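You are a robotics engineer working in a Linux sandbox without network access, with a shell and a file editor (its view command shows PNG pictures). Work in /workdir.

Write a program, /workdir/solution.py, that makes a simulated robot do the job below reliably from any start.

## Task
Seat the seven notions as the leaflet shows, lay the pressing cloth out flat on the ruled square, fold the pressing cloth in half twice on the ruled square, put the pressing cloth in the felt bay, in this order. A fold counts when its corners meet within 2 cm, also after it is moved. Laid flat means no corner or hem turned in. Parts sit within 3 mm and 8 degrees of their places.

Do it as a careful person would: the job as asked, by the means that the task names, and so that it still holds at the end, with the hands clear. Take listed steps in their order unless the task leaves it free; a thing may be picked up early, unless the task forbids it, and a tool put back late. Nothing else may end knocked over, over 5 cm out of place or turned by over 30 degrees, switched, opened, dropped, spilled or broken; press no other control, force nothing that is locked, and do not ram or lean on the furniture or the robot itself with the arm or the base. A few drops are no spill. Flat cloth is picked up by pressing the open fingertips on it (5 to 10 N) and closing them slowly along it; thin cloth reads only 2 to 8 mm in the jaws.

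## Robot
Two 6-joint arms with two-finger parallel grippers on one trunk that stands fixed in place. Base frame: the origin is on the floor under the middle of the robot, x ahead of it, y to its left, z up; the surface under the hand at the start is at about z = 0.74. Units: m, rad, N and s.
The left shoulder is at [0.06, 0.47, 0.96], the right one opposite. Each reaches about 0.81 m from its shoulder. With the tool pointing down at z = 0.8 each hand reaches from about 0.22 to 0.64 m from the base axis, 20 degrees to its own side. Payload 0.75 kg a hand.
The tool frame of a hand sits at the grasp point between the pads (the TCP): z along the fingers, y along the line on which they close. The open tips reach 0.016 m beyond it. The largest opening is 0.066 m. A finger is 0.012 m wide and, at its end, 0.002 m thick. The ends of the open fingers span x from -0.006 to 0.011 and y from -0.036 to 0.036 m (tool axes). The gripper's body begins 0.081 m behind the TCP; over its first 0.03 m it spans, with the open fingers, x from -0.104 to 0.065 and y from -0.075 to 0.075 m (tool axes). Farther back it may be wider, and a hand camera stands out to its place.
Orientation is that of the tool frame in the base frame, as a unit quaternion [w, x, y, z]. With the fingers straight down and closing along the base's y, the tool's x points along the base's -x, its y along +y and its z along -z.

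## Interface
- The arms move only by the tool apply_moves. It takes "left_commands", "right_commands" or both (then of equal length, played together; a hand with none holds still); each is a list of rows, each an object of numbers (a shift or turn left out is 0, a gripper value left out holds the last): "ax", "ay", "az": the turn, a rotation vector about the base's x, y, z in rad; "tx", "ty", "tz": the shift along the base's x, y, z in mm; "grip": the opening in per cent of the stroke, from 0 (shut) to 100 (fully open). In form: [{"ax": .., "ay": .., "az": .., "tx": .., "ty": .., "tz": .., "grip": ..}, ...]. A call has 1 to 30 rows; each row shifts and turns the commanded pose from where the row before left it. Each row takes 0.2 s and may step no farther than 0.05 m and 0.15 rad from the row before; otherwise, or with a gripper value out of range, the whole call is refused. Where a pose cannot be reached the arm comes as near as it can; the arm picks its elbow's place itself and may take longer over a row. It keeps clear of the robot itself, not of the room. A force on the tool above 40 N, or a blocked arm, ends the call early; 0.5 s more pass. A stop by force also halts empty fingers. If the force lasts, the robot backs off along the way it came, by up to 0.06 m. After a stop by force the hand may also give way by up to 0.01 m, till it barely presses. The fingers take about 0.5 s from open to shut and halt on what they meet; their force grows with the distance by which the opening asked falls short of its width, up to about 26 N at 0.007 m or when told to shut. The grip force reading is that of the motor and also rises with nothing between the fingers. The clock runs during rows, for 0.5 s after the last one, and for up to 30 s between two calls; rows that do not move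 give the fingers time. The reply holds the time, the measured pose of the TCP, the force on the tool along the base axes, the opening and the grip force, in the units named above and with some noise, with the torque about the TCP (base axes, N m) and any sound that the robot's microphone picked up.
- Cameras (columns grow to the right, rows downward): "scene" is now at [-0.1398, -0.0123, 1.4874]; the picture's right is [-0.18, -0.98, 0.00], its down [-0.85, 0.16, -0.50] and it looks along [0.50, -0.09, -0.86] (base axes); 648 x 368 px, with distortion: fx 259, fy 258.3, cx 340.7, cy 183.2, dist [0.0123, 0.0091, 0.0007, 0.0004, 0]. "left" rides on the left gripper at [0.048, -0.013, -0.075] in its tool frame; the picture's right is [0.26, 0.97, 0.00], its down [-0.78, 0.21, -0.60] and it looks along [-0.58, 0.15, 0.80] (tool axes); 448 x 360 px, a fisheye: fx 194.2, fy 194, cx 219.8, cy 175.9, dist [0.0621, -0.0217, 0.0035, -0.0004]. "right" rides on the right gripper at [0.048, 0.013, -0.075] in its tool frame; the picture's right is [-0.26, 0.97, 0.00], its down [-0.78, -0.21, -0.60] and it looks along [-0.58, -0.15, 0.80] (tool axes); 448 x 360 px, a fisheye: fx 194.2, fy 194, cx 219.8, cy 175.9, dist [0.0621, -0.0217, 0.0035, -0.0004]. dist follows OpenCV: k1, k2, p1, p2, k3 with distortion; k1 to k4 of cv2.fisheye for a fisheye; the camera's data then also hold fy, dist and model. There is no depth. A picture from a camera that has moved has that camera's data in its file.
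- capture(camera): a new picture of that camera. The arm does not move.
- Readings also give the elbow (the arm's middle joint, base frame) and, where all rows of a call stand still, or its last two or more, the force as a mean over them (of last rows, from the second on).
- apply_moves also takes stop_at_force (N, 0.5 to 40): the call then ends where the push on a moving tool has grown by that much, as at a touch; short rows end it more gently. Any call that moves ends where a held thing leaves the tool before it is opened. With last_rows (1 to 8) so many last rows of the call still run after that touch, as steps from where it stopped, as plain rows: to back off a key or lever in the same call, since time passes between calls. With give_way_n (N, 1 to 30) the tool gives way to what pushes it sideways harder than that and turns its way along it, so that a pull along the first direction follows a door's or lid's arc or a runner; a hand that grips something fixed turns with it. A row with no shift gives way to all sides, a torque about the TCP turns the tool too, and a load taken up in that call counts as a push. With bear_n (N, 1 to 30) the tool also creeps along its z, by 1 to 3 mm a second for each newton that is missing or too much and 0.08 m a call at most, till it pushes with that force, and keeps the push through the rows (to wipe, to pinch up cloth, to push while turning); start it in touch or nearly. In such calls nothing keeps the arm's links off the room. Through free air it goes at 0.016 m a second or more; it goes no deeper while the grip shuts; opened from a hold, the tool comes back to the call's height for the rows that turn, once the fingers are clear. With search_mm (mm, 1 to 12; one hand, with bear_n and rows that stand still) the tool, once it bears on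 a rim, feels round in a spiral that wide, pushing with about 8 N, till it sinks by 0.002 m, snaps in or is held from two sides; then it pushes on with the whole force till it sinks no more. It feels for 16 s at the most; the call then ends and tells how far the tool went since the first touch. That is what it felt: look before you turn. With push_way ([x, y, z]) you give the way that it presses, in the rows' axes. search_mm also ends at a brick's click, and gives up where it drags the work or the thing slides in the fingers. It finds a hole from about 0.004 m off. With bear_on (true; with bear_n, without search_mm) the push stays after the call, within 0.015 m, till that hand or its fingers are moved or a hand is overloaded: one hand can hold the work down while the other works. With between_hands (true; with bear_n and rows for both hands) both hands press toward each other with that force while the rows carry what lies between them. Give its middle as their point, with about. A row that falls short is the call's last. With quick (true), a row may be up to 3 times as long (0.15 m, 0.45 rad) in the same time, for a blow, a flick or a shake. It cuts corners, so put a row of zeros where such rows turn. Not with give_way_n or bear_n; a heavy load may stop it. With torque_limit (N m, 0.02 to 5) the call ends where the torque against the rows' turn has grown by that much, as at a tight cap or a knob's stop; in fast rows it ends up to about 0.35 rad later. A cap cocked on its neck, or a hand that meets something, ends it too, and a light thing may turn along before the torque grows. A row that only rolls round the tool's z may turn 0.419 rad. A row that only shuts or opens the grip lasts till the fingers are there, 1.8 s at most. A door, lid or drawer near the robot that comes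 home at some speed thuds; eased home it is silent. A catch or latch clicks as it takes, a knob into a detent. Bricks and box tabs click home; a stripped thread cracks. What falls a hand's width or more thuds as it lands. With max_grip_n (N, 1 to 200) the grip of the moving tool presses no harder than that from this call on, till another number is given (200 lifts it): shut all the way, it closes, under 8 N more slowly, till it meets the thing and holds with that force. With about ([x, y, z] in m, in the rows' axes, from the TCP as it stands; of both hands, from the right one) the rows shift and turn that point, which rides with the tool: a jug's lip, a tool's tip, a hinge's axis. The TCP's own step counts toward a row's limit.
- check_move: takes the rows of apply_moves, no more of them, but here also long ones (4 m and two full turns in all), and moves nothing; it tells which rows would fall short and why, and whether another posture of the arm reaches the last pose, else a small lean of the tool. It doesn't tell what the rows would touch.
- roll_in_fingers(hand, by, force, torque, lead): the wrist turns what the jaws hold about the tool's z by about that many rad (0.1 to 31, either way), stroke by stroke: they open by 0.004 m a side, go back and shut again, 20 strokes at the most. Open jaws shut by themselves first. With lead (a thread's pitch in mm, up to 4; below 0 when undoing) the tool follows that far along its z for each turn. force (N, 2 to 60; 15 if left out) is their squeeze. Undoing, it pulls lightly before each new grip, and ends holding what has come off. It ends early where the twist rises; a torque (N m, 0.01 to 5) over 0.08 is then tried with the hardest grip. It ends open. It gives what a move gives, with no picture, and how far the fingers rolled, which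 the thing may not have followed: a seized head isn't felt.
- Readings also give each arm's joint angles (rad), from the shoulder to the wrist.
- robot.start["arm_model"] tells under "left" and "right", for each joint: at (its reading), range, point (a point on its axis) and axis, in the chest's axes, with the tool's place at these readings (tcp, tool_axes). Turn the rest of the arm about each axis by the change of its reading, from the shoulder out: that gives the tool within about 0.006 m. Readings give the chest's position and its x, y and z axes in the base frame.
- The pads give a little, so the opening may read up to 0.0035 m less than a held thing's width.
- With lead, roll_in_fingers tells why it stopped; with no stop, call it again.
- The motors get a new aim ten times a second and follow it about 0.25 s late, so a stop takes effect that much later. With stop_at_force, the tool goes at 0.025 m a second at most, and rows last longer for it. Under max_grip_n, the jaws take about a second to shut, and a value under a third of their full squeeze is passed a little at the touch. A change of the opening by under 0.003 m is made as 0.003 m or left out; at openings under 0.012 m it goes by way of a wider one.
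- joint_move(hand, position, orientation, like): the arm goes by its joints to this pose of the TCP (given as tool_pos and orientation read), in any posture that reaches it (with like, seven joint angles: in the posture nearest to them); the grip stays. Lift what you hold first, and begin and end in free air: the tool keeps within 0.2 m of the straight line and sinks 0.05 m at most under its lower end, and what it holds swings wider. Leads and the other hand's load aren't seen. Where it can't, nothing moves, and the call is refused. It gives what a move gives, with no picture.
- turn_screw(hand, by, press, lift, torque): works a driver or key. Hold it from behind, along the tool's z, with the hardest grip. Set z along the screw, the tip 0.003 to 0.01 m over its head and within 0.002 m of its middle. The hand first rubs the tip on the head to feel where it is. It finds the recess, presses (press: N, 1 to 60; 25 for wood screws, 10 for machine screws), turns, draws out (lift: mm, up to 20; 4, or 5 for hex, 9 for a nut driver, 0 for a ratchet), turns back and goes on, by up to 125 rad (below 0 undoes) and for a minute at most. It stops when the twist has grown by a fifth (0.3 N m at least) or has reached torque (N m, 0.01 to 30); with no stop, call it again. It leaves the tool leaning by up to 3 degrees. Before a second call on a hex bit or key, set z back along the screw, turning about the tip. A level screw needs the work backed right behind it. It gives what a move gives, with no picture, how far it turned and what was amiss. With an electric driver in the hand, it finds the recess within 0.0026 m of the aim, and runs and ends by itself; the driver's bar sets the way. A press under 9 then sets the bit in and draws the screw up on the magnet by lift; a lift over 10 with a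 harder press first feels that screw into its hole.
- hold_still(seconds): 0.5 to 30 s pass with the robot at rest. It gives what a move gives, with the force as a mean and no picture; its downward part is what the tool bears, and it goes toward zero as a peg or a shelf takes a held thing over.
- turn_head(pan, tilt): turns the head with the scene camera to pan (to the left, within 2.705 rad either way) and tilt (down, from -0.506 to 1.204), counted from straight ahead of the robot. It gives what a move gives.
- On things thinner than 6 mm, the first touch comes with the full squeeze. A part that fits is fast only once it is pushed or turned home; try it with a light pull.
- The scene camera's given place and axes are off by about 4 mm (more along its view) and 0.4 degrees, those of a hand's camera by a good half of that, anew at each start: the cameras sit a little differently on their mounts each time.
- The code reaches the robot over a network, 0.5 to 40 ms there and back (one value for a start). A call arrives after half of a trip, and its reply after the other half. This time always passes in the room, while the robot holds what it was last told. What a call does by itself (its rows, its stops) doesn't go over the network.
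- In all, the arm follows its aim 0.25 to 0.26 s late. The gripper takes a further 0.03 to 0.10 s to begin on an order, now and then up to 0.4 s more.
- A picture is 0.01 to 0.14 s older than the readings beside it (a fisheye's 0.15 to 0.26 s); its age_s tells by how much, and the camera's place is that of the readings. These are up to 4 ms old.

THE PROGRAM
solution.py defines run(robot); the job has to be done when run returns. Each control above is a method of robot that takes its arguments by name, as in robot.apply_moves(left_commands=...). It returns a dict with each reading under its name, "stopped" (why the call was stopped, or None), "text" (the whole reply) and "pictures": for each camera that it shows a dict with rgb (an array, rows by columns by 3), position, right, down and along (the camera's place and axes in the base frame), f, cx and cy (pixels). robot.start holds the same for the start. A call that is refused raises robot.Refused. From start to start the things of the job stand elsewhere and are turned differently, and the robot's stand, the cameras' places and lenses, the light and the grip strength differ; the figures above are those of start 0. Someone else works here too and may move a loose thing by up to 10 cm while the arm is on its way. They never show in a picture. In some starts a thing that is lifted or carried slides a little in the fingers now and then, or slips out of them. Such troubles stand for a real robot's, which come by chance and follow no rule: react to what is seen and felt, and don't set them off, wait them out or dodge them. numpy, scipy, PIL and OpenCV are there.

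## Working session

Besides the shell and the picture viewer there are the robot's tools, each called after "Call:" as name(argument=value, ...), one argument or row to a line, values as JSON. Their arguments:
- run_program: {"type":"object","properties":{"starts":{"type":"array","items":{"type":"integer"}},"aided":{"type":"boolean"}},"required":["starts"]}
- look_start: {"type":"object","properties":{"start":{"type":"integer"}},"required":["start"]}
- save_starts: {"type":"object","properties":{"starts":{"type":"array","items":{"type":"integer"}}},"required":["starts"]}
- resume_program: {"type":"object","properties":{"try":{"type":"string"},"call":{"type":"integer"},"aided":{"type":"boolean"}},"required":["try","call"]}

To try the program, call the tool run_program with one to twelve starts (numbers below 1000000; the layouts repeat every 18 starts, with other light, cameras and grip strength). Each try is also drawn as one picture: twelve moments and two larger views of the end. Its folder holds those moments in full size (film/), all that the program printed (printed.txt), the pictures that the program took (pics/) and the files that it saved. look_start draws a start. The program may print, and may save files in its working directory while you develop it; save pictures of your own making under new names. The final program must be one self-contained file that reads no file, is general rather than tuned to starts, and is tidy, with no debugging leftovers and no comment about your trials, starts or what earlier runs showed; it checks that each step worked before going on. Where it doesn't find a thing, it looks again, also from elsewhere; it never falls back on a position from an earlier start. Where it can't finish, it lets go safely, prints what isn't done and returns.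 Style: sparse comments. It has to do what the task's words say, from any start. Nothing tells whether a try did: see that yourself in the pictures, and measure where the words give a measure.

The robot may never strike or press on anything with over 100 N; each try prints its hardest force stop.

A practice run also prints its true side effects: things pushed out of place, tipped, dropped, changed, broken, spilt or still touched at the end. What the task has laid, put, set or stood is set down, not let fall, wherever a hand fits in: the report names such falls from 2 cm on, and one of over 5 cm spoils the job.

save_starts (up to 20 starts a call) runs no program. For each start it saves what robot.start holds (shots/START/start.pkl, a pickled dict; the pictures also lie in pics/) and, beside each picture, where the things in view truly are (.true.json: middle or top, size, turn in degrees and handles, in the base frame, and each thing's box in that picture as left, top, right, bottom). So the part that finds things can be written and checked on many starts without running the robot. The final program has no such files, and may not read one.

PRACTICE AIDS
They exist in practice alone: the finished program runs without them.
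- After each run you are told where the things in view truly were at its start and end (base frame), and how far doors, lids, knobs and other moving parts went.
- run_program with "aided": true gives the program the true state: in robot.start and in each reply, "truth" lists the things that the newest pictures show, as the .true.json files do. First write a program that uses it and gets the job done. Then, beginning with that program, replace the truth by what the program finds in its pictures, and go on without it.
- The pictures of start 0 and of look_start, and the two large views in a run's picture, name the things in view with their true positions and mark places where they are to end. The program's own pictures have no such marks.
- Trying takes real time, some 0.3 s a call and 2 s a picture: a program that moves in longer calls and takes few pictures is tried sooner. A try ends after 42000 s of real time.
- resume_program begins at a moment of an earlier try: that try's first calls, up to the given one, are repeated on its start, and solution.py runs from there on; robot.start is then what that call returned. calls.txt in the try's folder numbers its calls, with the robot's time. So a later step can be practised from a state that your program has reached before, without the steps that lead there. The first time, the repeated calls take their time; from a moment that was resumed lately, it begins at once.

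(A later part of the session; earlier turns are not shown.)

Call:
run_program(
  starts=[75,76,77,78,79,83],
  aided=true,
)

```text
start 75: the program ran to its end; ended at 556 s after 282 calls; force stops 0; side effects: none; picture: runs/206_start75/film.png
truly, at the start (base frame, m): blue cotton reel middle [0.334, 0.115, 0.764], turned -46.0 degrees; red cotton reel middle [0.315, 0.236, 0.764], turned -20.0 degrees; black cotton reel middle [0.345, 0.179, 0.764], turned -22.0 degrees; tailors thimble middle [0.392, 0.263, 0.755], turned -48.0 degrees; round tape measure middle [0.455, 0.065, 0.751], turned -150.0 degrees; little pincushion middle [0.266, 0.125, 0.763], turned 104.0 degrees; chalk pen middle [0.252, 0.062, 0.776], turned -48.0 degrees; pressing cloth middle [0.52, 0.241, 0.756], its own corners [[0.473, 0.346, 0.741], [0.46, 0.2, 0.74], [0.578, 0.187, 0.741], [0.589, 0.336, 0.741]], 30% lying open; ruled square top [0.4, -0.18, 0.74], turned -90.0 degrees; felt bay top [0.475, -0.515, 0.748], turned -90.0 degrees; pink notions tray middle [0.312, 0.165, 0.746], turned -90.0 degrees; leaflet middle [0.701, -0.163, 0.873], turned -93.0 degrees
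truly, at the end (base frame, m): blue cotton reel middle [0.334, 0.115, 0.764], turned -46.0 degrees; red cotton reel middle [0.315, 0.236, 0.764], turned -20.0 degrees; black cotton reel middle [0.345, 0.179, 0.764], turned -22.0 degrees; tailors thimble middle [0.392, 0.263, 0.755], turned -48.0 degrees; round tape measure middle [0.434, 0.042, 0.751], turned -176.0 degrees; little pincushion middle [0.266, 0.125, 0.763], turned 104.0 degrees; chalk pen middle [0.252, 0.062, 0.776], turned -48.0 degrees; pressing cloth middle [0.398, -0.182, 0.742], its own corners [[0.549, -0.025, 0.746], [0.258, -0.036, 0.751], [0.251, -0.325, 0.754], [0.543, -0.324, 0.741]], 98% lying open; ruled square top [0.4, -0.18, 0.74], turned -90.0 degrees; felt bay top [0.475, -0.515, 0.748], turned -90.0 degrees; wooden fitting tray middle [0.41, -0.515, 0.758], turned -90.0 degrees
33 seated 0.3 | 108 flat NO 0.97 | 165 flat NO 0.79 | 228 flat 0.98 | >>near | 282 flat 0.98 | >>left

start 76: the program ran to its end; ended at 532 s after 268 calls; force stops 0; side effects: none; picture: runs/206_start76/film.png
truly, at the start (base frame, m): blue cotton reel middle [0.434, 0.161, 0.764], turned 82.0 degrees; red cotton reel middle [0.382, 0.104, 0.764], turned 111.0 degrees; black cotton reel middle [0.446, 0.226, 0.764], turned 150.0 degrees; tailors thimble middle [0.295, 0.111, 0.755], turned 57.0 degrees; round tape measure middle [0.352, 0.318, 0.755], turned 94.0 degrees; little pincushion middle [0.322, 0.226, 0.763], turned 37.0 degrees; chalk pen middle [0.349, 0.177, 0.776], turned -177.0 degrees; pressing cloth middle [0.57, 0.291, 0.756], its own corners [[0.523, 0.396, 0.741], [0.51, 0.25, 0.74], [0.628, 0.237, 0.741], [0.639, 0.386, 0.741]], 30% lying open;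 ruled square top [0.45, -0.13, 0.74], turned -90.0 degrees; felt bay top [0.525, -0.465, 0.748], turned -90.0 degrees; pink notions tray middle [0.375, 0.215, 0.746], turned -90.0 degrees; wooden fitting tray middle [0.46, -0.465, 0.758], turned -90.0 degrees
truly, at the end (base frame, m): blue cotton reel middle [0.434, 0.161, 0.764], turned 82.0 degrees; red cotton reel middle [0.382, 0.104, 0.764], turned 111.0 degrees; black cotton reel middle [0.446, 0.226, 0.764], turned 150.0 degrees; tailors thimble middle [0.295, 0.111, 0.755], turned 56.0 degrees; round tape measure middle [0.352, 0.318, 0.755], turned 94.0 degrees; little pincushion middle [0.322, 0.226, 0.763], turned 37.0 degrees; chalk pen middle [0.349, 0.177, 0.776], turned -177.0 degrees; pressing cloth middle [0.454, -0.127, 0.741], its own corners [[0.608, 0.026, 0.748], [0.314, 0.026, 0.748], [0.309, -0.266, 0.748], [0.599, -0.271, 0.743]], 98% lying open; ruled square top [0.45, -0.13, 0.74], turned -90.0 degrees; felt bay top [0.525, -0.465, 0.748], turned -90.0 degrees; wooden fitting tray middle [0.46, -0.465, 0.758], turned -90.0 degrees; pink notions tray middle [0.375, 0.215, 0.746], turned -90.0 degrees
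34 seated 0.3 | 149 flat 0.94 | >>near | 214 flat 0.98 | >>left | 268 flat 0.98

start 77: the program ran to its end; ended at 460 s after 230 calls; force stops 0; side effects: none; picture: runs/206_start77/film.png
truly, at the start (base frame, m): blue cotton reel middle [0.321, 0.177, 0.764], turned 115.0 degrees; red cotton reel middle [0.451, 0.204, 0.76], turned -140.0 degrees; black cotton reel middle [0.346, 0.337, 0.764], turned -41.0 degrees; tailors thimble middle [0.394, 0.249, 0.755], turned -153.0 degrees; round tape measure middle [0.272, 0.31, 0.755], turned -87.0 degrees; little pincushion middle [0.252, 0.217, 0.763], turned -31.0 degrees; chalk pen middle [0.322, 0.259, 0.776], turned -27.0 degrees; pressing cloth middle [0.52, 0.341, 0.756], its own corners [[0.473, 0.446, 0.741], [0.46, 0.3, 0.74], [0.578, 0.287, 0.741], [0.589, 0.436, 0.741]], 30% lying open; ruled square top [0.4, -0.08, 0.74], turned -90.0 degrees; felt bay top [0.475, -0.415, 0.748], turned -90.0 degrees; pink notions tray middle [0.316, 0.232, 0.746], turned -87.0 degrees; patched orange t-shirt middle [0.756, 0.321, 0.778], its own corners (two of the hem, then the upper outer ends) [[0.786, 0.298, 0.745], [0.728, 0.309, 0.745], [0.661, 0.288, 0.745], [0.806, 0.364, 0.745]], the middle of its top edge [0.721, 0.325, 0.804], 17% lying open; mending basket middle [0.745, 0.315, 0.767], turned -90.0 degrees
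truly, at the end (base frame, m): blue cotton reel middle [0.321, 0.177, 0.764], turned 115.0 degrees; red cotton reel middle [0.439, 0.187, 0.76], turned -167.0 degrees; black cotton reel middle [0.346, 0.337, 0.764], turned -41.0 degrees; tailors thimble middle [0.394, 0.249, 0.755], turned -153.0 degrees; round tape measure middle [0.272, 0.31, 0.755], turned -87.0 degrees; little pincushion middle [0.252, 0.217, 0.763], turned -31.0 degrees; chalk pen middle [0.322, 0.259, 0.776], turned -27.0 degrees; pressing cloth middle [0.402, -0.075, 0.742], its own corners [[0.554, -0.226, 0.748], [0.549, 0.067, 0.748], [0.259, 0.06, 0.747], [0.261, -0.225, 0.741]], 96% lying open; ruled square top [0.4, -0.08, 0.74], turned -90.0 degrees; felt bay top [0.475, -0.415, 0.748], turned -90.0 degrees; wooden fitting tray middle [0.41, -0.415, 0.758], turned -90.0 degrees; pink notions tray middle [0.316, 0.232, 0.746], turned -87.0 degrees; folded blue t-shirt middle [0.705, -0.47, 0.771], turned -89.0 degrees
32 seated 0.3 | 135 flat 0.92 | >>left | 178 flat 0.98 | >>near | 230 flat 0.96

start 78: the program ran to its end; ended at 492 s after 248 calls; force stops 0; side effects: none; picture: runs/206_start78/film.png
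truly, at the start (base frame, m): blue cotton reel middle [0.438, 0.187, 0.76], turned -99.0 degrees; red cotton reel middle [0.347, 0.37, 0.764], turned 47.0 degrees; black cotton reel middle [0.375, 0.297, 0.764], turned -90.0 degrees; tailors thimble middle [0.299, 0.167, 0.755], turned -105.0 degrees; round tape measure middle [0.279, 0.324, 0.755], turned -69.0 degrees; little pincushion middle [0.313, 0.25, 0.763], turned -54.0 degrees; chalk pen middle [0.242, 0.157, 0.776], turned -7.0 degrees; pressing cloth middle [0.519, 0.341, 0.756], its own corners [[0.473, 0.446, 0.741], [0.46, 0.3, 0.74], [0.577, 0.287, 0.741], [0.589, 0.436, 0.741]], 30% lying open; ruled square top [0.4, -0.08, 0.74], turned -90.0 degrees; felt bay top [0.475, -0.415, 0.748], turned -90.0 degrees; pink notions tray middle [0.325, 0.265, 0.746], turned -90.0 degrees; patched orange t-shirt middle [0.756, 0.321, 0.778], its own corners (two of the hem, then the upper outer ends) [[0.786, 0.298, 0.745], [0.728, 0.309, 0.745], [0.661, 0.289, 0.745], [0.806, 0.364, 0.745]], the middle of its top edge [0.721, 0.325, 0.804], 17% lying open; mending basket middle [0.745, 0.315, 0.767], turned -90.0 degrees
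truly, at the end (base frame, m): blue cotton reel middle [0.437, 0.185, 0.76], turned -103.0 degrees; red cotton reel middle [0.347, 0.37, 0.764], turned 47.0 degrees; black cotton reel middle [0.375, 0.297, 0.764], turned -90.0 degrees; tailors thimble middle [0.299, 0.167, 0.755], turned -105.0 degrees; round tape measure middle [0.279, 0.324, 0.755], turned -69.0 degrees; little pincushion middle [0.313, 0.25, 0.763], turned -54.0 degrees; chalk pen middle [0.242, 0.157, 0.776], turned -7.0 degrees; pressing cloth middle [0.399, -0.08, 0.742], its own corners [[0.556, -0.226, 0.747], [0.538, 0.071, 0.748], [0.253, 0.055, 0.751], [0.264, -0.232, 0.744]], 97% lying open; ruled square top [0.4, -0.08, 0.74], turned -90.0 degrees; felt bay top [0.475, -0.415, 0.748], turned -90.0 degrees; wooden fitting tray middle [0.41, -0.415, 0.758], turned -90.0 degrees; pink notions tray middle [0.325, 0.265, 0.746], turned -90.0 degrees; folded blue t-shirt middle [0.705, -0.469, 0.771], turned -89.0 degrees
35 seated 0.3 | 135 flat 0.99 | >>left | 192 flat 0.99 | >>near | 248 flat 0.97

start 79: the program ran to its end; ended at 767 s after 402 calls; force stops 0; side effects: none; picture: runs/206_start79/film.png
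truly, at the start (base frame, m): blue cotton reel middle [0.395, 0.175, 0.764], turned -127.0 degrees; red cotton reel middle [0.454, 0.154, 0.76], turned 123.0 degrees; black cotton reel middle [0.283, 0.157, 0.764], turned -37.0 degrees; tailors thimble middle [0.269, 0.211, 0.755], turned -139.0 degrees; round tape measure middle [0.269, 0.373, 0.755], turned -46.0 degrees; little pincushion middle [0.379, 0.358, 0.763], turned 43.0 degrees; chalk pen middle [0.339, 0.217, 0.776], turned 12.0 degrees; pressing cloth middle [0.52, 0.341, 0.756], its own corners [[0.473, 0.446, 0.741], [0.46, 0.3, 0.74], [0.578, 0.287, 0.741], [0.589, 0.436, 0.741]], 30% lying open; ruled square top [0.4, -0.08, 0.74], turned -90.0 degrees; felt bay top [0.475, -0.415, 0.748], turned -90.0 degrees; pink notions tray middle [0.325, 0.265, 0.746], turned -90.0 degrees; patched orange t-shirt middle [0.756, 0.321, 0.778], its own corners (two of the hem, then the upper outer ends) [[0.786, 0.298, 0.745], [0.728, 0.309, 0.745], [0.661, 0.288, 0.745], [0.806, 0.364, 0.745]], the middle of its top edge [0.721, 0.325, 0.804], 17% lying open; mending basket middle [0.745, 0.315, 0.767], turned -90.0 degrees; wooden fitting tray middle [0.41, -0.415, 0.758], turned -90.0 degrees; leaflet middle [0.746, -0.087, 0.873], turned -104.0 degrees
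truly, at the end (base frame, m): blue cotton reel middle [0.395, 0.175, 0.764], turned -127.0 degrees; red cotton reel middle [0.435, 0.131, 0.76], turned 85.0 degrees; black cotton reel middle [0.283, 0.157, 0.764], turned -37.0 degrees; tailors thimble middle [0.269, 0.211, 0.755], turned -139.0 degrees; round tape measure middle [0.269, 0.373, 0.755], turned -47.0 degrees; little pincushion middle [0.379, 0.358, 0.763], turned 42.0 degrees; chalk pen middle [0.339, 0.217, 0.776], turned 12.0 degrees; pressing cloth middle [0.415, -0.081, 0.743], its own corners [[0.534, 0.074, 0.744], [0.283, 0.064, 0.755], [0.272, -0.221, 0.752], [0.562, -0.211, 0.748]], 93% lying open; ruled square top [0.4, -0.08, 0.74], turned -90.0 degrees; felt bay top [0.475, -0.415, 0.748], turned -90.0 degrees; leaflet middle [0.746, -0.087, 0.873], turned -104.0 degrees; mending basket middle [0.745, 0.315, 0.767], turned -90.0 degrees; patched orange t-shirt middle [0.756, 0.321, 0.778], its own corners (two of the hem, then the upper outer ends) [[0.786, 0.298, 0.745], [0.728, 0.309, 0.745], [0.661, 0.288, 0.745], [0.806, 0.364, 0.745]], the middle of its top edge [0.721, 0.325, 0.804], 17% lying open; pink notions tray middle [0.325, 0.265, 0.746], turned -90.0 degrees
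34 seated 0.3 | 187 flat NO 0.92 | 307 flat NO 0.94 | 364 flat 0.97 | >>left | 402 hang NO 0.93

start 83: the program ran to its end; ended at 582 s after 292 calls; force stops 0; side effects: none; picture: runs/206_start83/film.png
truly, at the start (base frame, m): blue cotton reel middle [0.467, 0.17, 0.764], turned -87.0 degrees; red cotton reel middle [0.444, 0.344, 0.764], turned 172.0 degrees; black cotton reel middle [0.424, 0.225, 0.764], turned -81.0 degrees; tailors thimble middle [0.491, 0.253, 0.755], turned -68.0 degrees; round tape measure middle [0.346, 0.37, 0.755], turned 33.0 degrees; little pincushion middle [0.398, 0.175, 0.763], turned 92.0 degrees; chalk pen middle [0.521, 0.198, 0.772], turned 148.0 degrees; pressing cloth middle [0.62, 0.341, 0.756], its own corners [[0.573, 0.446, 0.741], [0.56, 0.3, 0.74], [0.678, 0.287, 0.741], [0.689, 0.436, 0.741]], 30% lying open; ruled square top [0.5, -0.08, 0.74], turned -90.0 degrees; felt bay top [0.575, -0.415, 0.748], turned -90.0 degrees; pink notions tray middle [0.412, 0.264, 0.746], turned -87.0 degrees; wooden fitting tray middle [0.51, -0.415, 0.758], turned -90.0 degrees
truly, at the end (base frame, m): blue cotton reel middle [0.467, 0.17, 0.764], turned -87.0 degrees; red cotton reel middle [0.444, 0.344, 0.764], turned 172.0 degrees; black cotton reel middle [0.424, 0.225, 0.764], turned -81.0 degrees; tailors thimble middle [0.491, 0.253, 0.755], turned -68.0 degrees; round tape measure middle [0.346, 0.37, 0.755], turned 33.0 degrees; little pincushion middle [0.398, 0.175, 0.763], turned 92.0 degrees; chalk pen middle [0.519, 0.196, 0.772], turned 146.0 degrees; pressing cloth middle [0.509, -0.076, 0.741], its own corners [[0.667, 0.071, 0.75], [0.372, 0.075, 0.743], [0.356, -0.216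, 0.745], [0.648, -0.221, 0.741]], 98% lying open; ruled square top [0.5, -0.08, 0.74], turned -90.0 degrees; felt bay top [0.575, -0.415, 0.748], turned -90.0 degrees; wooden fitting tray middle [0.51, -0.415, 0.758], turned -90.0 degrees; pink notions tray middle [0.412, 0.264, 0.746], turned -87.0 degrees
36 seated 0.3 | 158 flat 0.93 | >>left | 177 hang NO 0.94 | 239 flat 0.97 | >>near | 292 flat 0.98
```

```bash
cd /workdir; f() { grep -v "diags\|not (\|release_cloth\|put_down\|square_up False\|shift_cloth" runs/206_start$1/log.txt | awk -v a=$2 -v b=$3 '{if($1+0>0)n=$1+0; if(n>=a&&n<=b)print}' | sed 's/, /,/g; s/  */ /g; s/the force on the tool changed.*/force/; s/== call//; s/drift.*w / /; s/\[[0-9.]*,[0-9.]*\]$//; s/,array.*//' | cut -c1-130 | tr '\n' '|'; echo; echo; }; f 75 60 165; f 79 60 402; f 83 159 177; cat cl.py; python3 cl.py 206_start79,206_start75 10
```

```text
63 choose_pair ([([-2,149],(0,0),0.32),([128,34],(0,1),0.18)]|75 pinch right [93. 30. 0.] yaw 71 lean 0  0.0019 True|88 pinch left [ 14. 130. 2.] yaw -96 lean 23  0.0016 True|88 take_two_corners True |93 lay_out True |108 close_look ([-119,119],17,46) | 108 t 206.4 flat| [[169,125,8],[-106,105,23],[-136,-169,1],[155,-170,1]] top 23 []| area 0.952 1.0 14 [([-120,120],18),([-133,-166],-2),([159,-166],2),([163,116],-7)]|120 choose_pair ([([-88,175],(0,0),1.5),([-142,-113],(1,1),0.19)]|130 pinch right [-125. -96. 0.] yaw 42 lean 0  0.0016 True|145 pinch left [-103. 133. 0.] yaw -30 lean 0  0.0019 True|145 take_two_corners True |150 lay_out True | 165 t 323.3 flat| [[83,184,6],[-128,180,12],[-161,-104,13],[96,-113,1]] top 32 []| area 0.795 0.99 26 [([-136,173],3),([-158,-136],24),([98,-113],3),([80,176],-9)]|

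69 pinch right [91. 38. 1.] yaw 75 lean 11  0.0018 True|82 pinch left [ -0. 142. 0.] yaw -99 lean 0  0.0014 True|82 take_two_corners True |87 lay_out True |105 close_look ([164,-171],42,3213) |121 draw_out None |127 close_look ([164,-171],53,3740) |139 draw_out None |145 close_look ([155,-176],69,4050) |161 draw_out None |167 close_look ([-131,125],19,282) |181 sweep_out None |187 close_look ([-133,126],9,83) | 187 t 345.4 flat| [[160,129,6],[-131,124,16],[-142,-164,1],[105,-74,1]] top 22 []| area 0.915 1.0 56 [([-136,130],12),([-140,-162],0),([166,-171],0),([150,125],-12)]|190 choose_pair ([([-127,129],(1,0),0.82),([-142,-165],(1,1),0.28)]|202 pinch left [-116. 97. 0.] yaw -9 lean 0  0.0026 True|212 pinch right [-135. -137. 0.] yaw 44 lean 0  0.0016 True|212 take_two_corners True |217 lay_out True |241 square_up True |247 close_look ([144,-175],37,2696) |261 draw_out None |267 close_look ([143,-174],39,3022) |281 draw_out None |287 close_look ([145,-172],42,3123) |301 draw_out None |307 close_look ([145,-173],51,3640) | 307 t 578.0 flat| [[169,136,1],[-116,151,16],[-146,-137,7],[104,-123,1]] top 22 []| area 0.944 1.0 41 [([-120,155],11),([-143,-134],0),([145,-173],51),([167,135],-2)]|310 choose_pair ([([-110,153],(1,0),0.67),([-145,-139],(1,1),0.38)]|320 pinch right [-128. -122. 0.] yaw 40 lean 0  0.0016 True|331 pinch left [-111. 112. 0.] yaw -10 lean 0  0.0018 True|331 take_two_corners True |336 lay_out True |358 square_up True |364 close_look ([-118,148],7,52) | 364 t 693.8 flat| [[169,152,1],[-119,144,15],[-128,-141,12],[160,-139,9]] top 15 []| area 0.972 0.99 11 [([-124,151],13),([-124,-136],-1),([167,-144],0),([169,150],-2)]|367 choose_pair ([([-112,150],(1,0),0.9),([175,154],(0,0),0.9)]|374 shift_corner None |377 choose_pair ([([-112,150],(1,0),0.81),([143,159],(0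,0),0.45)]|384 shift_corner None |387 choose_pair ([([-110,150],(1,0),0.72),([173,131],(0,0),0.63)]|393 shift_corner None |399 take_two_corners False | 402 t 767.4 hang| [[134,154,4],[-117,144,15],[-128,-141,12],[162,-131,8]] top 26 []|

161 choose_pair ([([116,159],(0,1),0.78),([-162,158],(1,0),0.37)]|171 pinch right [-138. 147. 1.] yaw 86 lean 11  0.0019 True|174 take_two_corners False | 177 t 341.3 hang| [[109,172,11],[-169,151,1],[-165,-127,1],[127,-118,1]] top 17 []|

from dev import *
# cl.py RUNS cols : close looks at corners
ims=[]; px=190
for r in sys.argv[1].split(','):
    t=open(f'runs/{r}/log.txt').read()
    for v in views(r):
        if 'close_look' not in v.tag: continue
        m=re.search(rf'\n{v.call} close_look \((\[.*?\]), (\S+), (\S+)\)',t); c=v.mat(np.r_[eval(m[1]),0]/1e3); c=c+0.022*unit(v.mat.p-c)
        plan=Plan(c[0]+np.array([-0.05,0.05]),c[1]+np.array([-0.05,0.05]),0.1/px,TABLE+0.002)
        im=np.ascontiguousarray(np.clip(plan.draw(v)*0.9,0,255).astype(np.uint8))
        C=np.array(v.truth['pressing cloth']['own_corners'])+v.mat.p-v.truth['ruled square']['top']; z=C[np.argmin(length(C-c))][2]-TABLE
        for k,c in enumerate(plan.index(C)): cv2.circle(im,tuple(int(x) for x in c.round()),3,(255,0,0),1)
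        ims.append(label(np.ascontiguousarray(im[::-1,::-1]),f'{r[9:]} {v.call} {m[2]} {m[3]} z{1e3*z:.0f}'))
show('a',montage(ims,int(sys.argv[2]),1.0))
```

View /workdir/view/a.png

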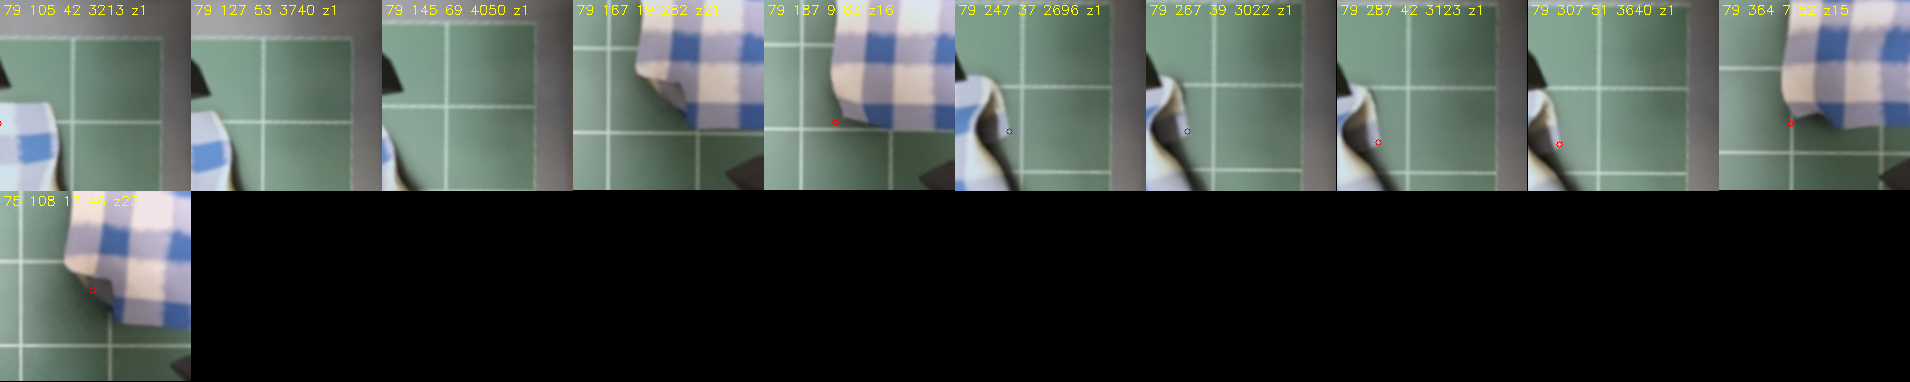

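```bash
cd /workdir && python3 - <<'EOF'
from sub import sub
t=open('src/g_cloth.py').read()
a=t.index('def draw_out'); b=t.index('def sides_of'); open('src/g_cloth.py','w').write(t[:a]+t[b:])
sub('G','''            if corner.short > (0.01 if swept[i] else 0.007) and corner.missing > (50e-6, 140e-6, 170e-6, 200e-6)[swept[i]]:
                break''','''            bare = corner.missing > (50e-6, 140e-6, 170e-6, 200e-6)[swept[i]]
            if corner.short > (0.007 if bare else 0.013) + 0.003 * bool(swept[i]):
                break''')
sub('G','''        if swept[i] == 3:
            return None
        swept[i] += 1
        flatten = draw_out if corner.missing > 0.0009 else sweep_out
        flatten(rig''','''        if swept[i] == (1 if corner.missing > 0.0009 else 3):
            return None
        swept[i] += 1
        sweep_out(rig''')
sub('G',"if swept[i] == (1 if","if swept[i] >= (1 if")
sub('e70.py','sweep_out draw_out','sweep_out')
EOF
cat src/f_notions.py
```

```text
OVERHEAD = 0.835
PITCHES = (0, -0.15, 0.15, -0.3, 0.3, -0.45, 0.45, -0.6)
# Places and yaws from the middle of the ruled square.
LOOKOUTS = {"left": [(-0.07, 0.32, 0.2, -0.2), (-0.07, 0.44, 0.2, -0.2), (0.02, 0.27, 0.2, -0.3), (-0.12, 0.44, 0.16, -1.5),
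                     (-0.12, 0.32, 0.16, -1.3), (-0.08, 0.17, 0.2, -0.6), (0.04, 0.24, 0.16, -0.3), (-0.12, 0.26, 0.16, 0.9),
                     (0.0, 0.46, 0.17, 0.0), (-0.16, 0.36, 0.2, -0.4), (-0.1, 0.5, 0.2, -1.2), (-0.15, 0.28, 0.19, -0.8)],
            "right": [(-0.08, -0.3, 0.19, 0.0), (-0.1, -0.25, 0.2, -0.5), (-0.08, -0.38, 0.2, 0.5), (-0.02, -0.3, 0.24, 0.0),
                      (-0.12, -0.2, 0.17, 1.4), (-0.08, -0.1, 0.2, 0.3), (-0.08, 0.03, 0.2, 0.6), (0.03, -0.08, 0.2, 0.4)]}


def tray_solids(tray, notions):
    """The tray's walls and the things that stand on its board."""
    x, y = BAY_SIZE / 2
    walls = [([-x - 0.007, -y - 0.007], [-x, y + 0.007]), ([x, -y - 0.007], [x + 0.007, y + 0.007]),
             ([-x, -y - 0.007], [x, -y]), ([-x, y], [x, y + 0.007])]
    solids = [Solid(tray, BAY + np.r_[low, -BOARD], BAY + np.r_[high, 0.028]) for low, high in walls]
    for notion in notions:
        empty = (notion.radius + 0.005 if notion.ringed else 0.006, notion.entry)
        solids.append(post(tray(notion.seat), *((notion.radius + 0.003, notion.height) if notion.seated else empty)))
    return solids


def loose(notions):
    return [notion for notion in notions if not notion.seated and notion.pose is not None]


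def obstacles(rig, notions, but):
    others = [notion for notion in notions if notion is not but]
    return surroundings(rig) + [notion.solid() for notion in loose(others)] + tray_solids(rig.tray, others)


def clear_look(rig, arm):
    view = look_on_mat(rig, arm)
    view.clear = in_clear(view)
    return view


def rise_to(arm, z):
    return arm.pose.shifted(UP * max(0, z - tip_of(arm)[2]))


def lookouts(rig, arm, near=None):
    """Takes the hand to its lookouts one by one, those first that are near a given place."""
    rig.make_way(arm)
    poses = [arm.over(rig.mat([x, y, z]), yaw) for x, y, z, yaw in LOOKOUTS[arm.name]]
    for pose in poses if near is None else sorted(poses, key=lambda pose: length((pose.p - near)[:2])):
        rig.go(arm, [rise_to(arm, OVERHEAD), pose], within=0.02)
        yield


def floor_plan(rig):
    """Where loose notions may stand."""
    plan = Plan((0.18, rig.mat.p[0] + 0.2), rig.mat.p[1] + np.array([-0.52, 0.62]), 0.0015, TABLE + 0.003)
    plan.points[(np.abs(rig.tray.local(plan.points)[..., :2]) < [0.18, 0.125]).all(-1), 2] = rig.tray.p[2]
    plan.points[(np.abs(rig.mat.local(plan.points)[..., :2]) < [0.18, 0.17]).all(-1) & (plan.points[..., 2] < TABLE + BOARD), 2] = TABLE
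    return plan


def identify(notions, views, plan):
    """Places those notions anew that were not known or whose old place these views show; False if some are missing."""
    sought = [notion for notion in notions if not notion.seated and (notion.pose is None or any(map(notion.in_sight, views)))]
    taken = [notion for notion in notions if notion not in sought]

    def place(notion, colour, least):
        poses = [pose for rating, pose in sightings(notion, views, plan, 10 + 8 * len(views))
                 if rating * 0.5 ** sum(length(pose.p - p) < 0.015 for p in notion.missed_at) > least
                 and all(length((pose.p - other.pose.p)[:2]) > 0.8 * (other.radius + notion.radius) for other in taken)
                 and (not notion.thread or thread_colour(views, pose.p) == colour)]
        notion.pose = poses[0] if poses else None
        taken.extend([notion] * bool(poses))

    for notion in sorted(sought, key=lambda notion: -notion.radius):
        place(notion, notion.thread, 0.21 if len(views) < 8 else 0.12)
    reels = [notion for notion in sought if notion.thread and notion.pose is None]
    if len(reels) == 1 and len(views) > 4:
        place(reels[0], None, 0.35)
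    return len(taken) == len(notions)


def find_notions(rig, notions, near=None):
    """Looks from more and more places while loose notions are missing."""
    views, plan = [], floor_plan(rig)
    for arm in rig.arms[::-1 if near is not None and near[1] < rig.mat.p[1] + 0.18 else 1]:
        rig.let_go([arm], OPENING, 1)
        for _ in lookouts(rig, arm, near):
            views.append(clear_look(rig, arm))
            if len(views) >= 2 + (near is None) and identify(notions, views, plan):
                return


def spot(notion, view, within=0.02):
    """The notion's pose if the view shows it standing about where it was."""
    x, y, z = notion.pose.p
    plan = Plan((x - 0.04 - within, x + 0.04 + within), (y - 0.04 - within, y + 0.04 + within), 0.001, z)
    for _, pose in sightings(notion, [view], plan, 3):
        if length(pose.p - notion.pose.p) < within:
            return pose
    fits = [notion.fit(view, view.clear, notion.pose.shifted(UP * z), [0.003, 0.003, 0.002, 0, 0, 0], [8, 5, 3, 2]) for z in (0, -0.005, 0.005)]
    return next((fit.pose for fit in fits if fit.shown > 0.7 and fit.share > 0.65), None)


def holding(hold, foot, yaw):
    """The hand's pose that stands what it holds at this place."""
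    return Pose(foot, turn(UP * yaw)) * hold.inverse()


def ways(arm, hold, foot, width, solids):
    """The yaws at which the hand fits in at this place, each after its cost, the easiest first."""
    options = []
    for swing in np.radians(np.arange(-150, 151, 10)):
        pose = holding(hold, foot, arm.outward(foot) + swing)
        room = clearance(pose, width, solids) if arm.reaches(pose) else 0
        if room > 0:
            options.append((0.1 * swing ** 2 + 3 * max(0, 1 - room / 0.012) ** 2, arm.outward(foot) + swing))
    return sorted(options)


def plan_pick(arm, notion, goal, solids, twist=None):
    """The easiest hold and yaw for taking the notion so that it can be stood at the goal, turned by the twist."""
    options, depth = [], notion.waist - notion.tips
    for pitch in PITCHES:
        R = tool_axes(0.0, [pitch, 0])
        hold = Pose(UP * notion.waist - R @ [max(0, 0.0018 - 0.15 * depth), 0, TIP - depth / np.cos(pitch)], R).inverse()
        puts = ways(arm, hold, goal, 2 * notion.radius + 0.01, solids)
        takes = ways(arm, hold, notion.pose.p, 2 * notion.radius + 0.014, solids) if puts else []
        options += [(a + b + 3 * abs(pitch), hold, take) for (a, take), (b, put) in itertools.product(takes, puts)
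                    if twist is None or abs(wrap(put - take - twist)) < 0.09]
        if any(cost < 0.3 + 3 * abs(pitch) for cost, _, _ in options):
            break
    return min(options, key=lambda option: option[0])[1:] if options else None


def holds(arm, notion):
    return 1.45 * notion.radius - 0.002 < arm.width < 2 * notion.radius + 0.003


def check_hold(arm, notion, view):
    """Measures how the notion sits between the fingers; False if it is not there."""
    if not holds(arm, notion):
        return False
    hand, clear = view.pose * view.mount.inverse(), np.ones_like(view.clear)
    fit = notion.fit(view, clear, hand * notion.hold, [0.002, 0.0005, 0.002, 0.002, notion.height / 2, 0], [5, 3, 2, 2])
    if fit.share < 0.7:
        fits = [notion.fit(view, clear, hand * notion.hold * Pose([x, 0, z], turn([0, tilt, 0])), [0.004, 0.0005, 0.004, 0.002, 0.1, 0], [8, 5, 3, 2])
                for x, z, tilt in lattice([-0.004, 0, 0.004], [0.005, 0, -0.005, -0.01], [-0.2, 0, 0.2])]
        fits = [other for other in fits if abs((hand.local(other.pose(UP * notion.waist)) - notion.hold(UP * notion.waist))[0]) < 0.007]
        fit = max([fit] + fits, key=lambda other: other.share + 0.18 * (other is fit))
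    if fit.share > 0.5:
        notion.hold = hand.inverse() * fit.pose
    notion.pose = hand * notion.hold
    return True


def approach(rig, arm, notion, choose):
    """Takes the open hand to just over the notion while looking at it; gives the hold and yaw, or None."""
    height, last = OVERHEAD - notion.pose.p[2], None
    for _ in range(6):
        way = choose()
        if way is None:
            return None
        goal = holding(way[0], notion.pose.p, way[1])
        near = last is not None and length(last.p - goal.p) < 0.005 and length(last.twist_to(goal)[3:]) < 0.2
        if near and height < notion.height + 0.011:
            return way
        if near:
            height = notion.height + 0.01
            rig.go(arm, goal.shifted(UP * (height - notion.tips)), 0.015, min(2 * notion.radius + 0.022, OPENING), 0.002)
        else:
            height = OVERHEAD - notion.pose.p[2]
            rig.go(arm, [rise_to(arm, OVERHEAD), goal.shifted(UP * (height - notion.tips))], width=OPENING, within=0.006)
        view, last = clear_look(rig, arm), goal
        seen = spot(notion, view)
        if seen is None:
            notion.missed_at.append(notion.pose.p)
            return None
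        notion.pose = Pose(at_height(seen.p, notion.pose.p[2]), seen.R)
        if notion.cue is yellow and notion.tab is None:
            notion.tab = tab_bearing(view, seen)
    return None


def pick_up(rig, arm, notion, choose):
    rig.make_way(arm)
    way = approach(rig, arm, notion, choose)
    if way is None:
        return False
    hold, yaw = way
    pose, opening = holding(hold, notion.pose.p, yaw), min(2 * notion.radius + 0.014, OPENING)
    if rig.move({arm: [pose.shifted(UP * (notion.height - notion.tips + 0.006)), pose]}, 0.007, {arm: opening}):
        rig.settle({arm: pose}, 0.0018, 3)
        rig.grip({arm: 2 * notion.radius - 0.003}, 4)
        rig.grip({arm: 0.0}, 2)
        notion.hold = arm.pose.inverse() * Pose(notion.pose.p, turn(UP * yaw))
        notion.hold.p[1] = 0
        notion.tab = None if notion.tab is None else notion.tab - yaw
        rig.move({arm: arm.pose.shifted(UP * 0.015)}, 0.008)
        if check_hold(arm, notion, clear_look(rig, arm)):
            return True
    rig.let_go([arm], opening)
    return False


def carry(rig, arm, notion, goal, solids):
    """Takes the held notion to above the goal, no higher than what lies between asks for."""
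    points = np.concatenate([hand_points(arm.width), notion.hold(notion.points)])
    for level in np.arange(max((goal * notion.hold).p[2], TABLE + 0.022), 0.84, 0.01):
        route = [pose.shifted(UP * max(0, level - (pose * notion.hold).p[2])) for pose in (arm.pose, goal)]
        if all(solid.gap(arm.between(*route, t)(points)) > 0.02 for t in np.linspace(0, 1, 25) for solid in solids if solid is not PLATFORM):
            break
    return rig.go(arm, route, 0.022, within=0.004) and holds(arm, notion)


def release(rig, arm, notion):
    rig.grip({arm: arm.width + 0.003}, 3)
    rig.let_go([arm], 2 * notion.radius + 0.009, 2)
    rig.move({arm: [arm.pose.shifted(UP * (notion.height - notion.tips + 0.004)), rise_to(arm, OVERHEAD)]}, 0.012)


def relay_place(rig, solids):
    """A free crossing of the ruling that both hands reach."""
    aim = np.array([max(0.31, rig.mat.p[0] - 0.15), min(0.0, rig.mat.p[1] + 0.15), TABLE])
    return min(rig.mat(lattice(*np.outer(MAT, np.arange(-3, 4) / 8), [0])),
               key=lambda p: length(p - aim) + 5 * max(0, 0.06 - min(solid.gap(p[None] + UP * 0.01) for solid in solids)))


def stand_at_relay(rig, arm, notion, solids):
    place = relay_place(rig, solids)
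    for _ in range(3):
        options = ways(arm, notion.hold, place, arm.width + 0.012, solids)
        yaw = options[0][1] if options else arm.outward(place)
        if not (carry(rig, arm, notion, holding(notion.hold, place + UP * 0.01, yaw), solids) and check_hold(arm, notion, clear_look(rig, arm))):
            return False
        if notion.pose.R[2, 2] > 0.97:
            break
    rig.go(arm, holding(notion.hold, place + UP * 0.006, yaw), 0.01, within=0.003)
    rig.move({arm: holding(notion.hold, place - UP * 0.0005, yaw)}, 0.003)
    release(rig, arm, notion)
    notion.pose = Pose(place, np.eye(3))
    return True


def hand_over(rig, arm, notion, notions):
    """Stands the notion on the ruled square, where the right hand takes it best."""
    solids = obstacles(rig, notions, notion)
    return (pick_up(rig, arm, notion, lambda: plan_pick(arm, notion, relay_place(rig, solids), solids))
            and stand_at_relay(rig, arm, notion, solids))


def look_at_tray(rig, notions, held=None):
    """The view of the right camera with the tray's pose in it, which also checks what the hand holds."""
    view = clear_look(rig, rig.right)
    if held and not check_hold(rig.right, held, view):
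        return view, None
    hidden = [held.pose(held.points)] if held else []
    hidden += [notion.pose(notion.points) for notion in notions if notion.seated]
    tray = see_tray(view, rig.tray, hidden)
    if tray is not None:
        rig.tray = flat_pose(0, 0, bearing(tray.R[:, 0]), TABLE + BOARD)
        rig.tray.p[:2] = (tray([-0.12, 0, 0]) - rig.tray([-0.12, 0, 0]))[:2]
        for notion in notions:
            if notion.seated:
                notion.pose = rig.tray * Pose(notion.seat, np.eye(3))
    return view, tray


def find_tray(rig, notions):
    if rig.right.width < 0.002:
        rig.let_go([rig.right], OPENING, 1)
    if not any(look_at_tray(rig, notions)[1] for _ in lookouts(rig, rig.right)):
        raise Failed("the fitting tray was not found")


def off_seat(rig, notion, notions):
    """Where the held notion's foot is from its seat and how much it tilts, with the seat's place; None if unseen."""
    tray = look_at_tray(rig, notions, notion)[1]
    if tray is None:
        return None
    seat = tray(notion.seat)
    return notion.pose.p - seat, length(np.cross(notion.pose.R[:, 2], tray.R[:, 2])), seat


def line_up(rig, notion, notions, yaw, aim):
    """Brings the held notion to this offset from its seat and gives the seat's place; None if that is not near."""
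    for _ in range(4):
        seen = off_seat(rig, notion, notions)
        if seen is None or length((seen[0] - aim)[:2]) > 0.015:
            return None
        off, tilt, seat = seen
        if length((off - aim)[:2]) < 0.002 and abs((off - aim)[2]) < 0.004 and tilt < 0.05:
            break
        rig.go(rig.right, holding(notion.hold, seat + aim, yaw), 0.008, within=0.0012)
    return seat


def insert(rig, notion, notions, yaw):
    """Lowers the notion onto its seat; where it catches on the way in, it is tried a little to the other side."""
    arm, axis, aside = rig.right, notion.hold.R[:, 2], np.zeros(3)
    for _ in range(6):
        seat = line_up(rig, notion, notions, yaw, aside + UP * (notion.entry + 0.007))
        if seat is None:
            return False
        rig.move({arm: [holding(notion.hold, seat + aside + UP * (notion.entry + z), yaw) for z in (0.003, -0.005)]}, 0.0025)
        seen = off_seat(rig, notion, notions)
        if seen is None:
            return False
        off, tilt, seat = seen
        if off[2] < notion.entry - 0.0025 and length(off[:2]) < 0.0035 and tilt < (0.17 if notion.ringed else 0.09):
            tips = (tip_of(arm) - notion.pose.p)[2]
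            low = max(0.0015, notion.ringed * (notion.entry + 0.002 - tips))
            if off[2] > low + 0.001:
                rig.move({arm: arm.pose.shifted(UP * (low - off[2]))}, 0.004)
            return True
        rig.move({arm: arm.pose.shifted(UP * (notion.entry + 0.007 - off[2]))}, 0.005)
        if length(notion.hold.R[:, 2] - axis) > 0.25:
            break
        aside = 0.7 * aside - 0.0012 * unit(at_height(off, 0))
    return False


def sits_home(rig, notion, notions):
    notion.seated, notion.pose = True, rig.tray * Pose(notion.seat, np.eye(3))
    view, tray = look_at_tray(rig, notions)
    home = (tray or rig.tray) * Pose(notion.seat, np.eye(3))
    fit = notion.fit(view, view.clear, home, [0.002, 0.002, 0.0003, 0.02, 0.02, 0], [5, 3, 2, 2], notion.ringed * (notion.entry + 0.003) - 0.001)
    off = home.local(fit.pose(UP * notion.height / 2)) - UP * notion.height / 2
    tilt = length(np.cross(fit.pose.R[:, 2], home.R[:, 2]))
    notion.seated = fit.share > 0.4 and length(off[:2]) < 0.0045 and off[2] < 0.006 and tilt < 0.14
    return notion.seated


def plan_seating(rig, notion, solids):
    """The tape measure's tab is to face the tray's front, as on the leaflet."""
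    twist = None if notion.tab is None else bearing(-rig.tray.R[:, 0]) - notion.tab
    return plan_pick(rig.right, notion, rig.tray(notion.seat), solids, twist)


def seat_notion(rig, notion, notions):
    arm, solids = rig.right, obstacles(rig, notions, notion)
    if not pick_up(rig, arm, notion, lambda: plan_seating(rig, notion, solids)):
        return False
    for _ in range(3):
        seat, solids = rig.tray(notion.seat), obstacles(rig, notions, notion)
        options = ways(arm, notion.hold, seat, arm.width + 0.009, solids)
        if not options:
            return False
        yaw = options[0][1]
        if notion.tab is not None:
            wanted = bearing(-rig.tray.R[:, 0]) - notion.tab
            yaw = wanted if any(abs(wrap(wanted - option[1])) < 0.18 for option in options) else yaw
        above = holding(notion.hold, seat + UP * (notion.entry + 0.008), yaw)
        if not carry(rig, arm, notion, above, solids + [Solid(rig.tray, [-0.18, -0.125, -BOARD], [0.18, 0.125, 0.03])]):
            return False
        if insert(rig, notion, notions, yaw):
            release(rig, arm, notion)
            return sits_home(rig, notion, notions)
        if not holds(arm, notion) or length(rig.tray(notion.seat) - seat) < 0.01:
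            return False
    return False


def seat_notions(rig):
    notions = the_notions()
    find_tray(rig, notions)
    for notion in notions:
        near, relayed = None, False
        for _ in range(10):
            if notion.pose is None:
                find_notions(rig, notions, near)
            if notion.pose is None:
                break
            notion.tab = None
            arm = rig.right if length(rig.right.lean_to_reach(notion.pose.p + UP * 0.03)) == 0 else rig.left
            if relayed or (arm is rig.right and notion.cue is not yellow and plan_seating(rig, notion, obstacles(rig, notions, notion))):
                arm, relayed = rig.right, False
                if seat_notion(rig, notion, notions):
                    break
            else:
                relayed = hand_over(rig, arm, notion, notions)
            if not relayed and notion.hold is not None and holds(arm, notion):
                relayed = stand_at_relay(rig, arm, notion, obstacles(rig, notions, notion))
            if not relayed:
                near, notion.pose = arm.pose.p, None
            if arm is rig.right and not relayed:
                find_tray(rig, notions)
        if not notion.seated:
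            raise Failed(f"the {notion.name} could not be seated")
    return notions


def make_room(rig, notions):
    """Notes where the two trays stand, and moves the cloth's place aside if one is on the ruled square."""
    left = pink_tray_edge(survey(rig).view, rig.mat)
    right = rig.mat.local(rig.tray(lattice([-0.18, 0.18], [0.125], [0])))[:, 1].max()
    rig.fixtures = tray_solids(rig.tray, notions) + [Solid(rig.mat, [-0.22, left, 0], [0.05, left + 0.26, 0.013])]
    rig.free, middle = (right + 0.01, left - 0.008), (left + right) / 2
    rig.cloth_y = np.clip(np.clip(0, min(right + 0.18, middle), max(left - 0.175, middle)), -0.02, 0.035)
```

```bash
cd /workdir && cp -r src bak_src_207 && ./p.sh e70.py '' 'Q=dict(brief=1,taut=1,rounds=4)'
```

```text
(no output)
```

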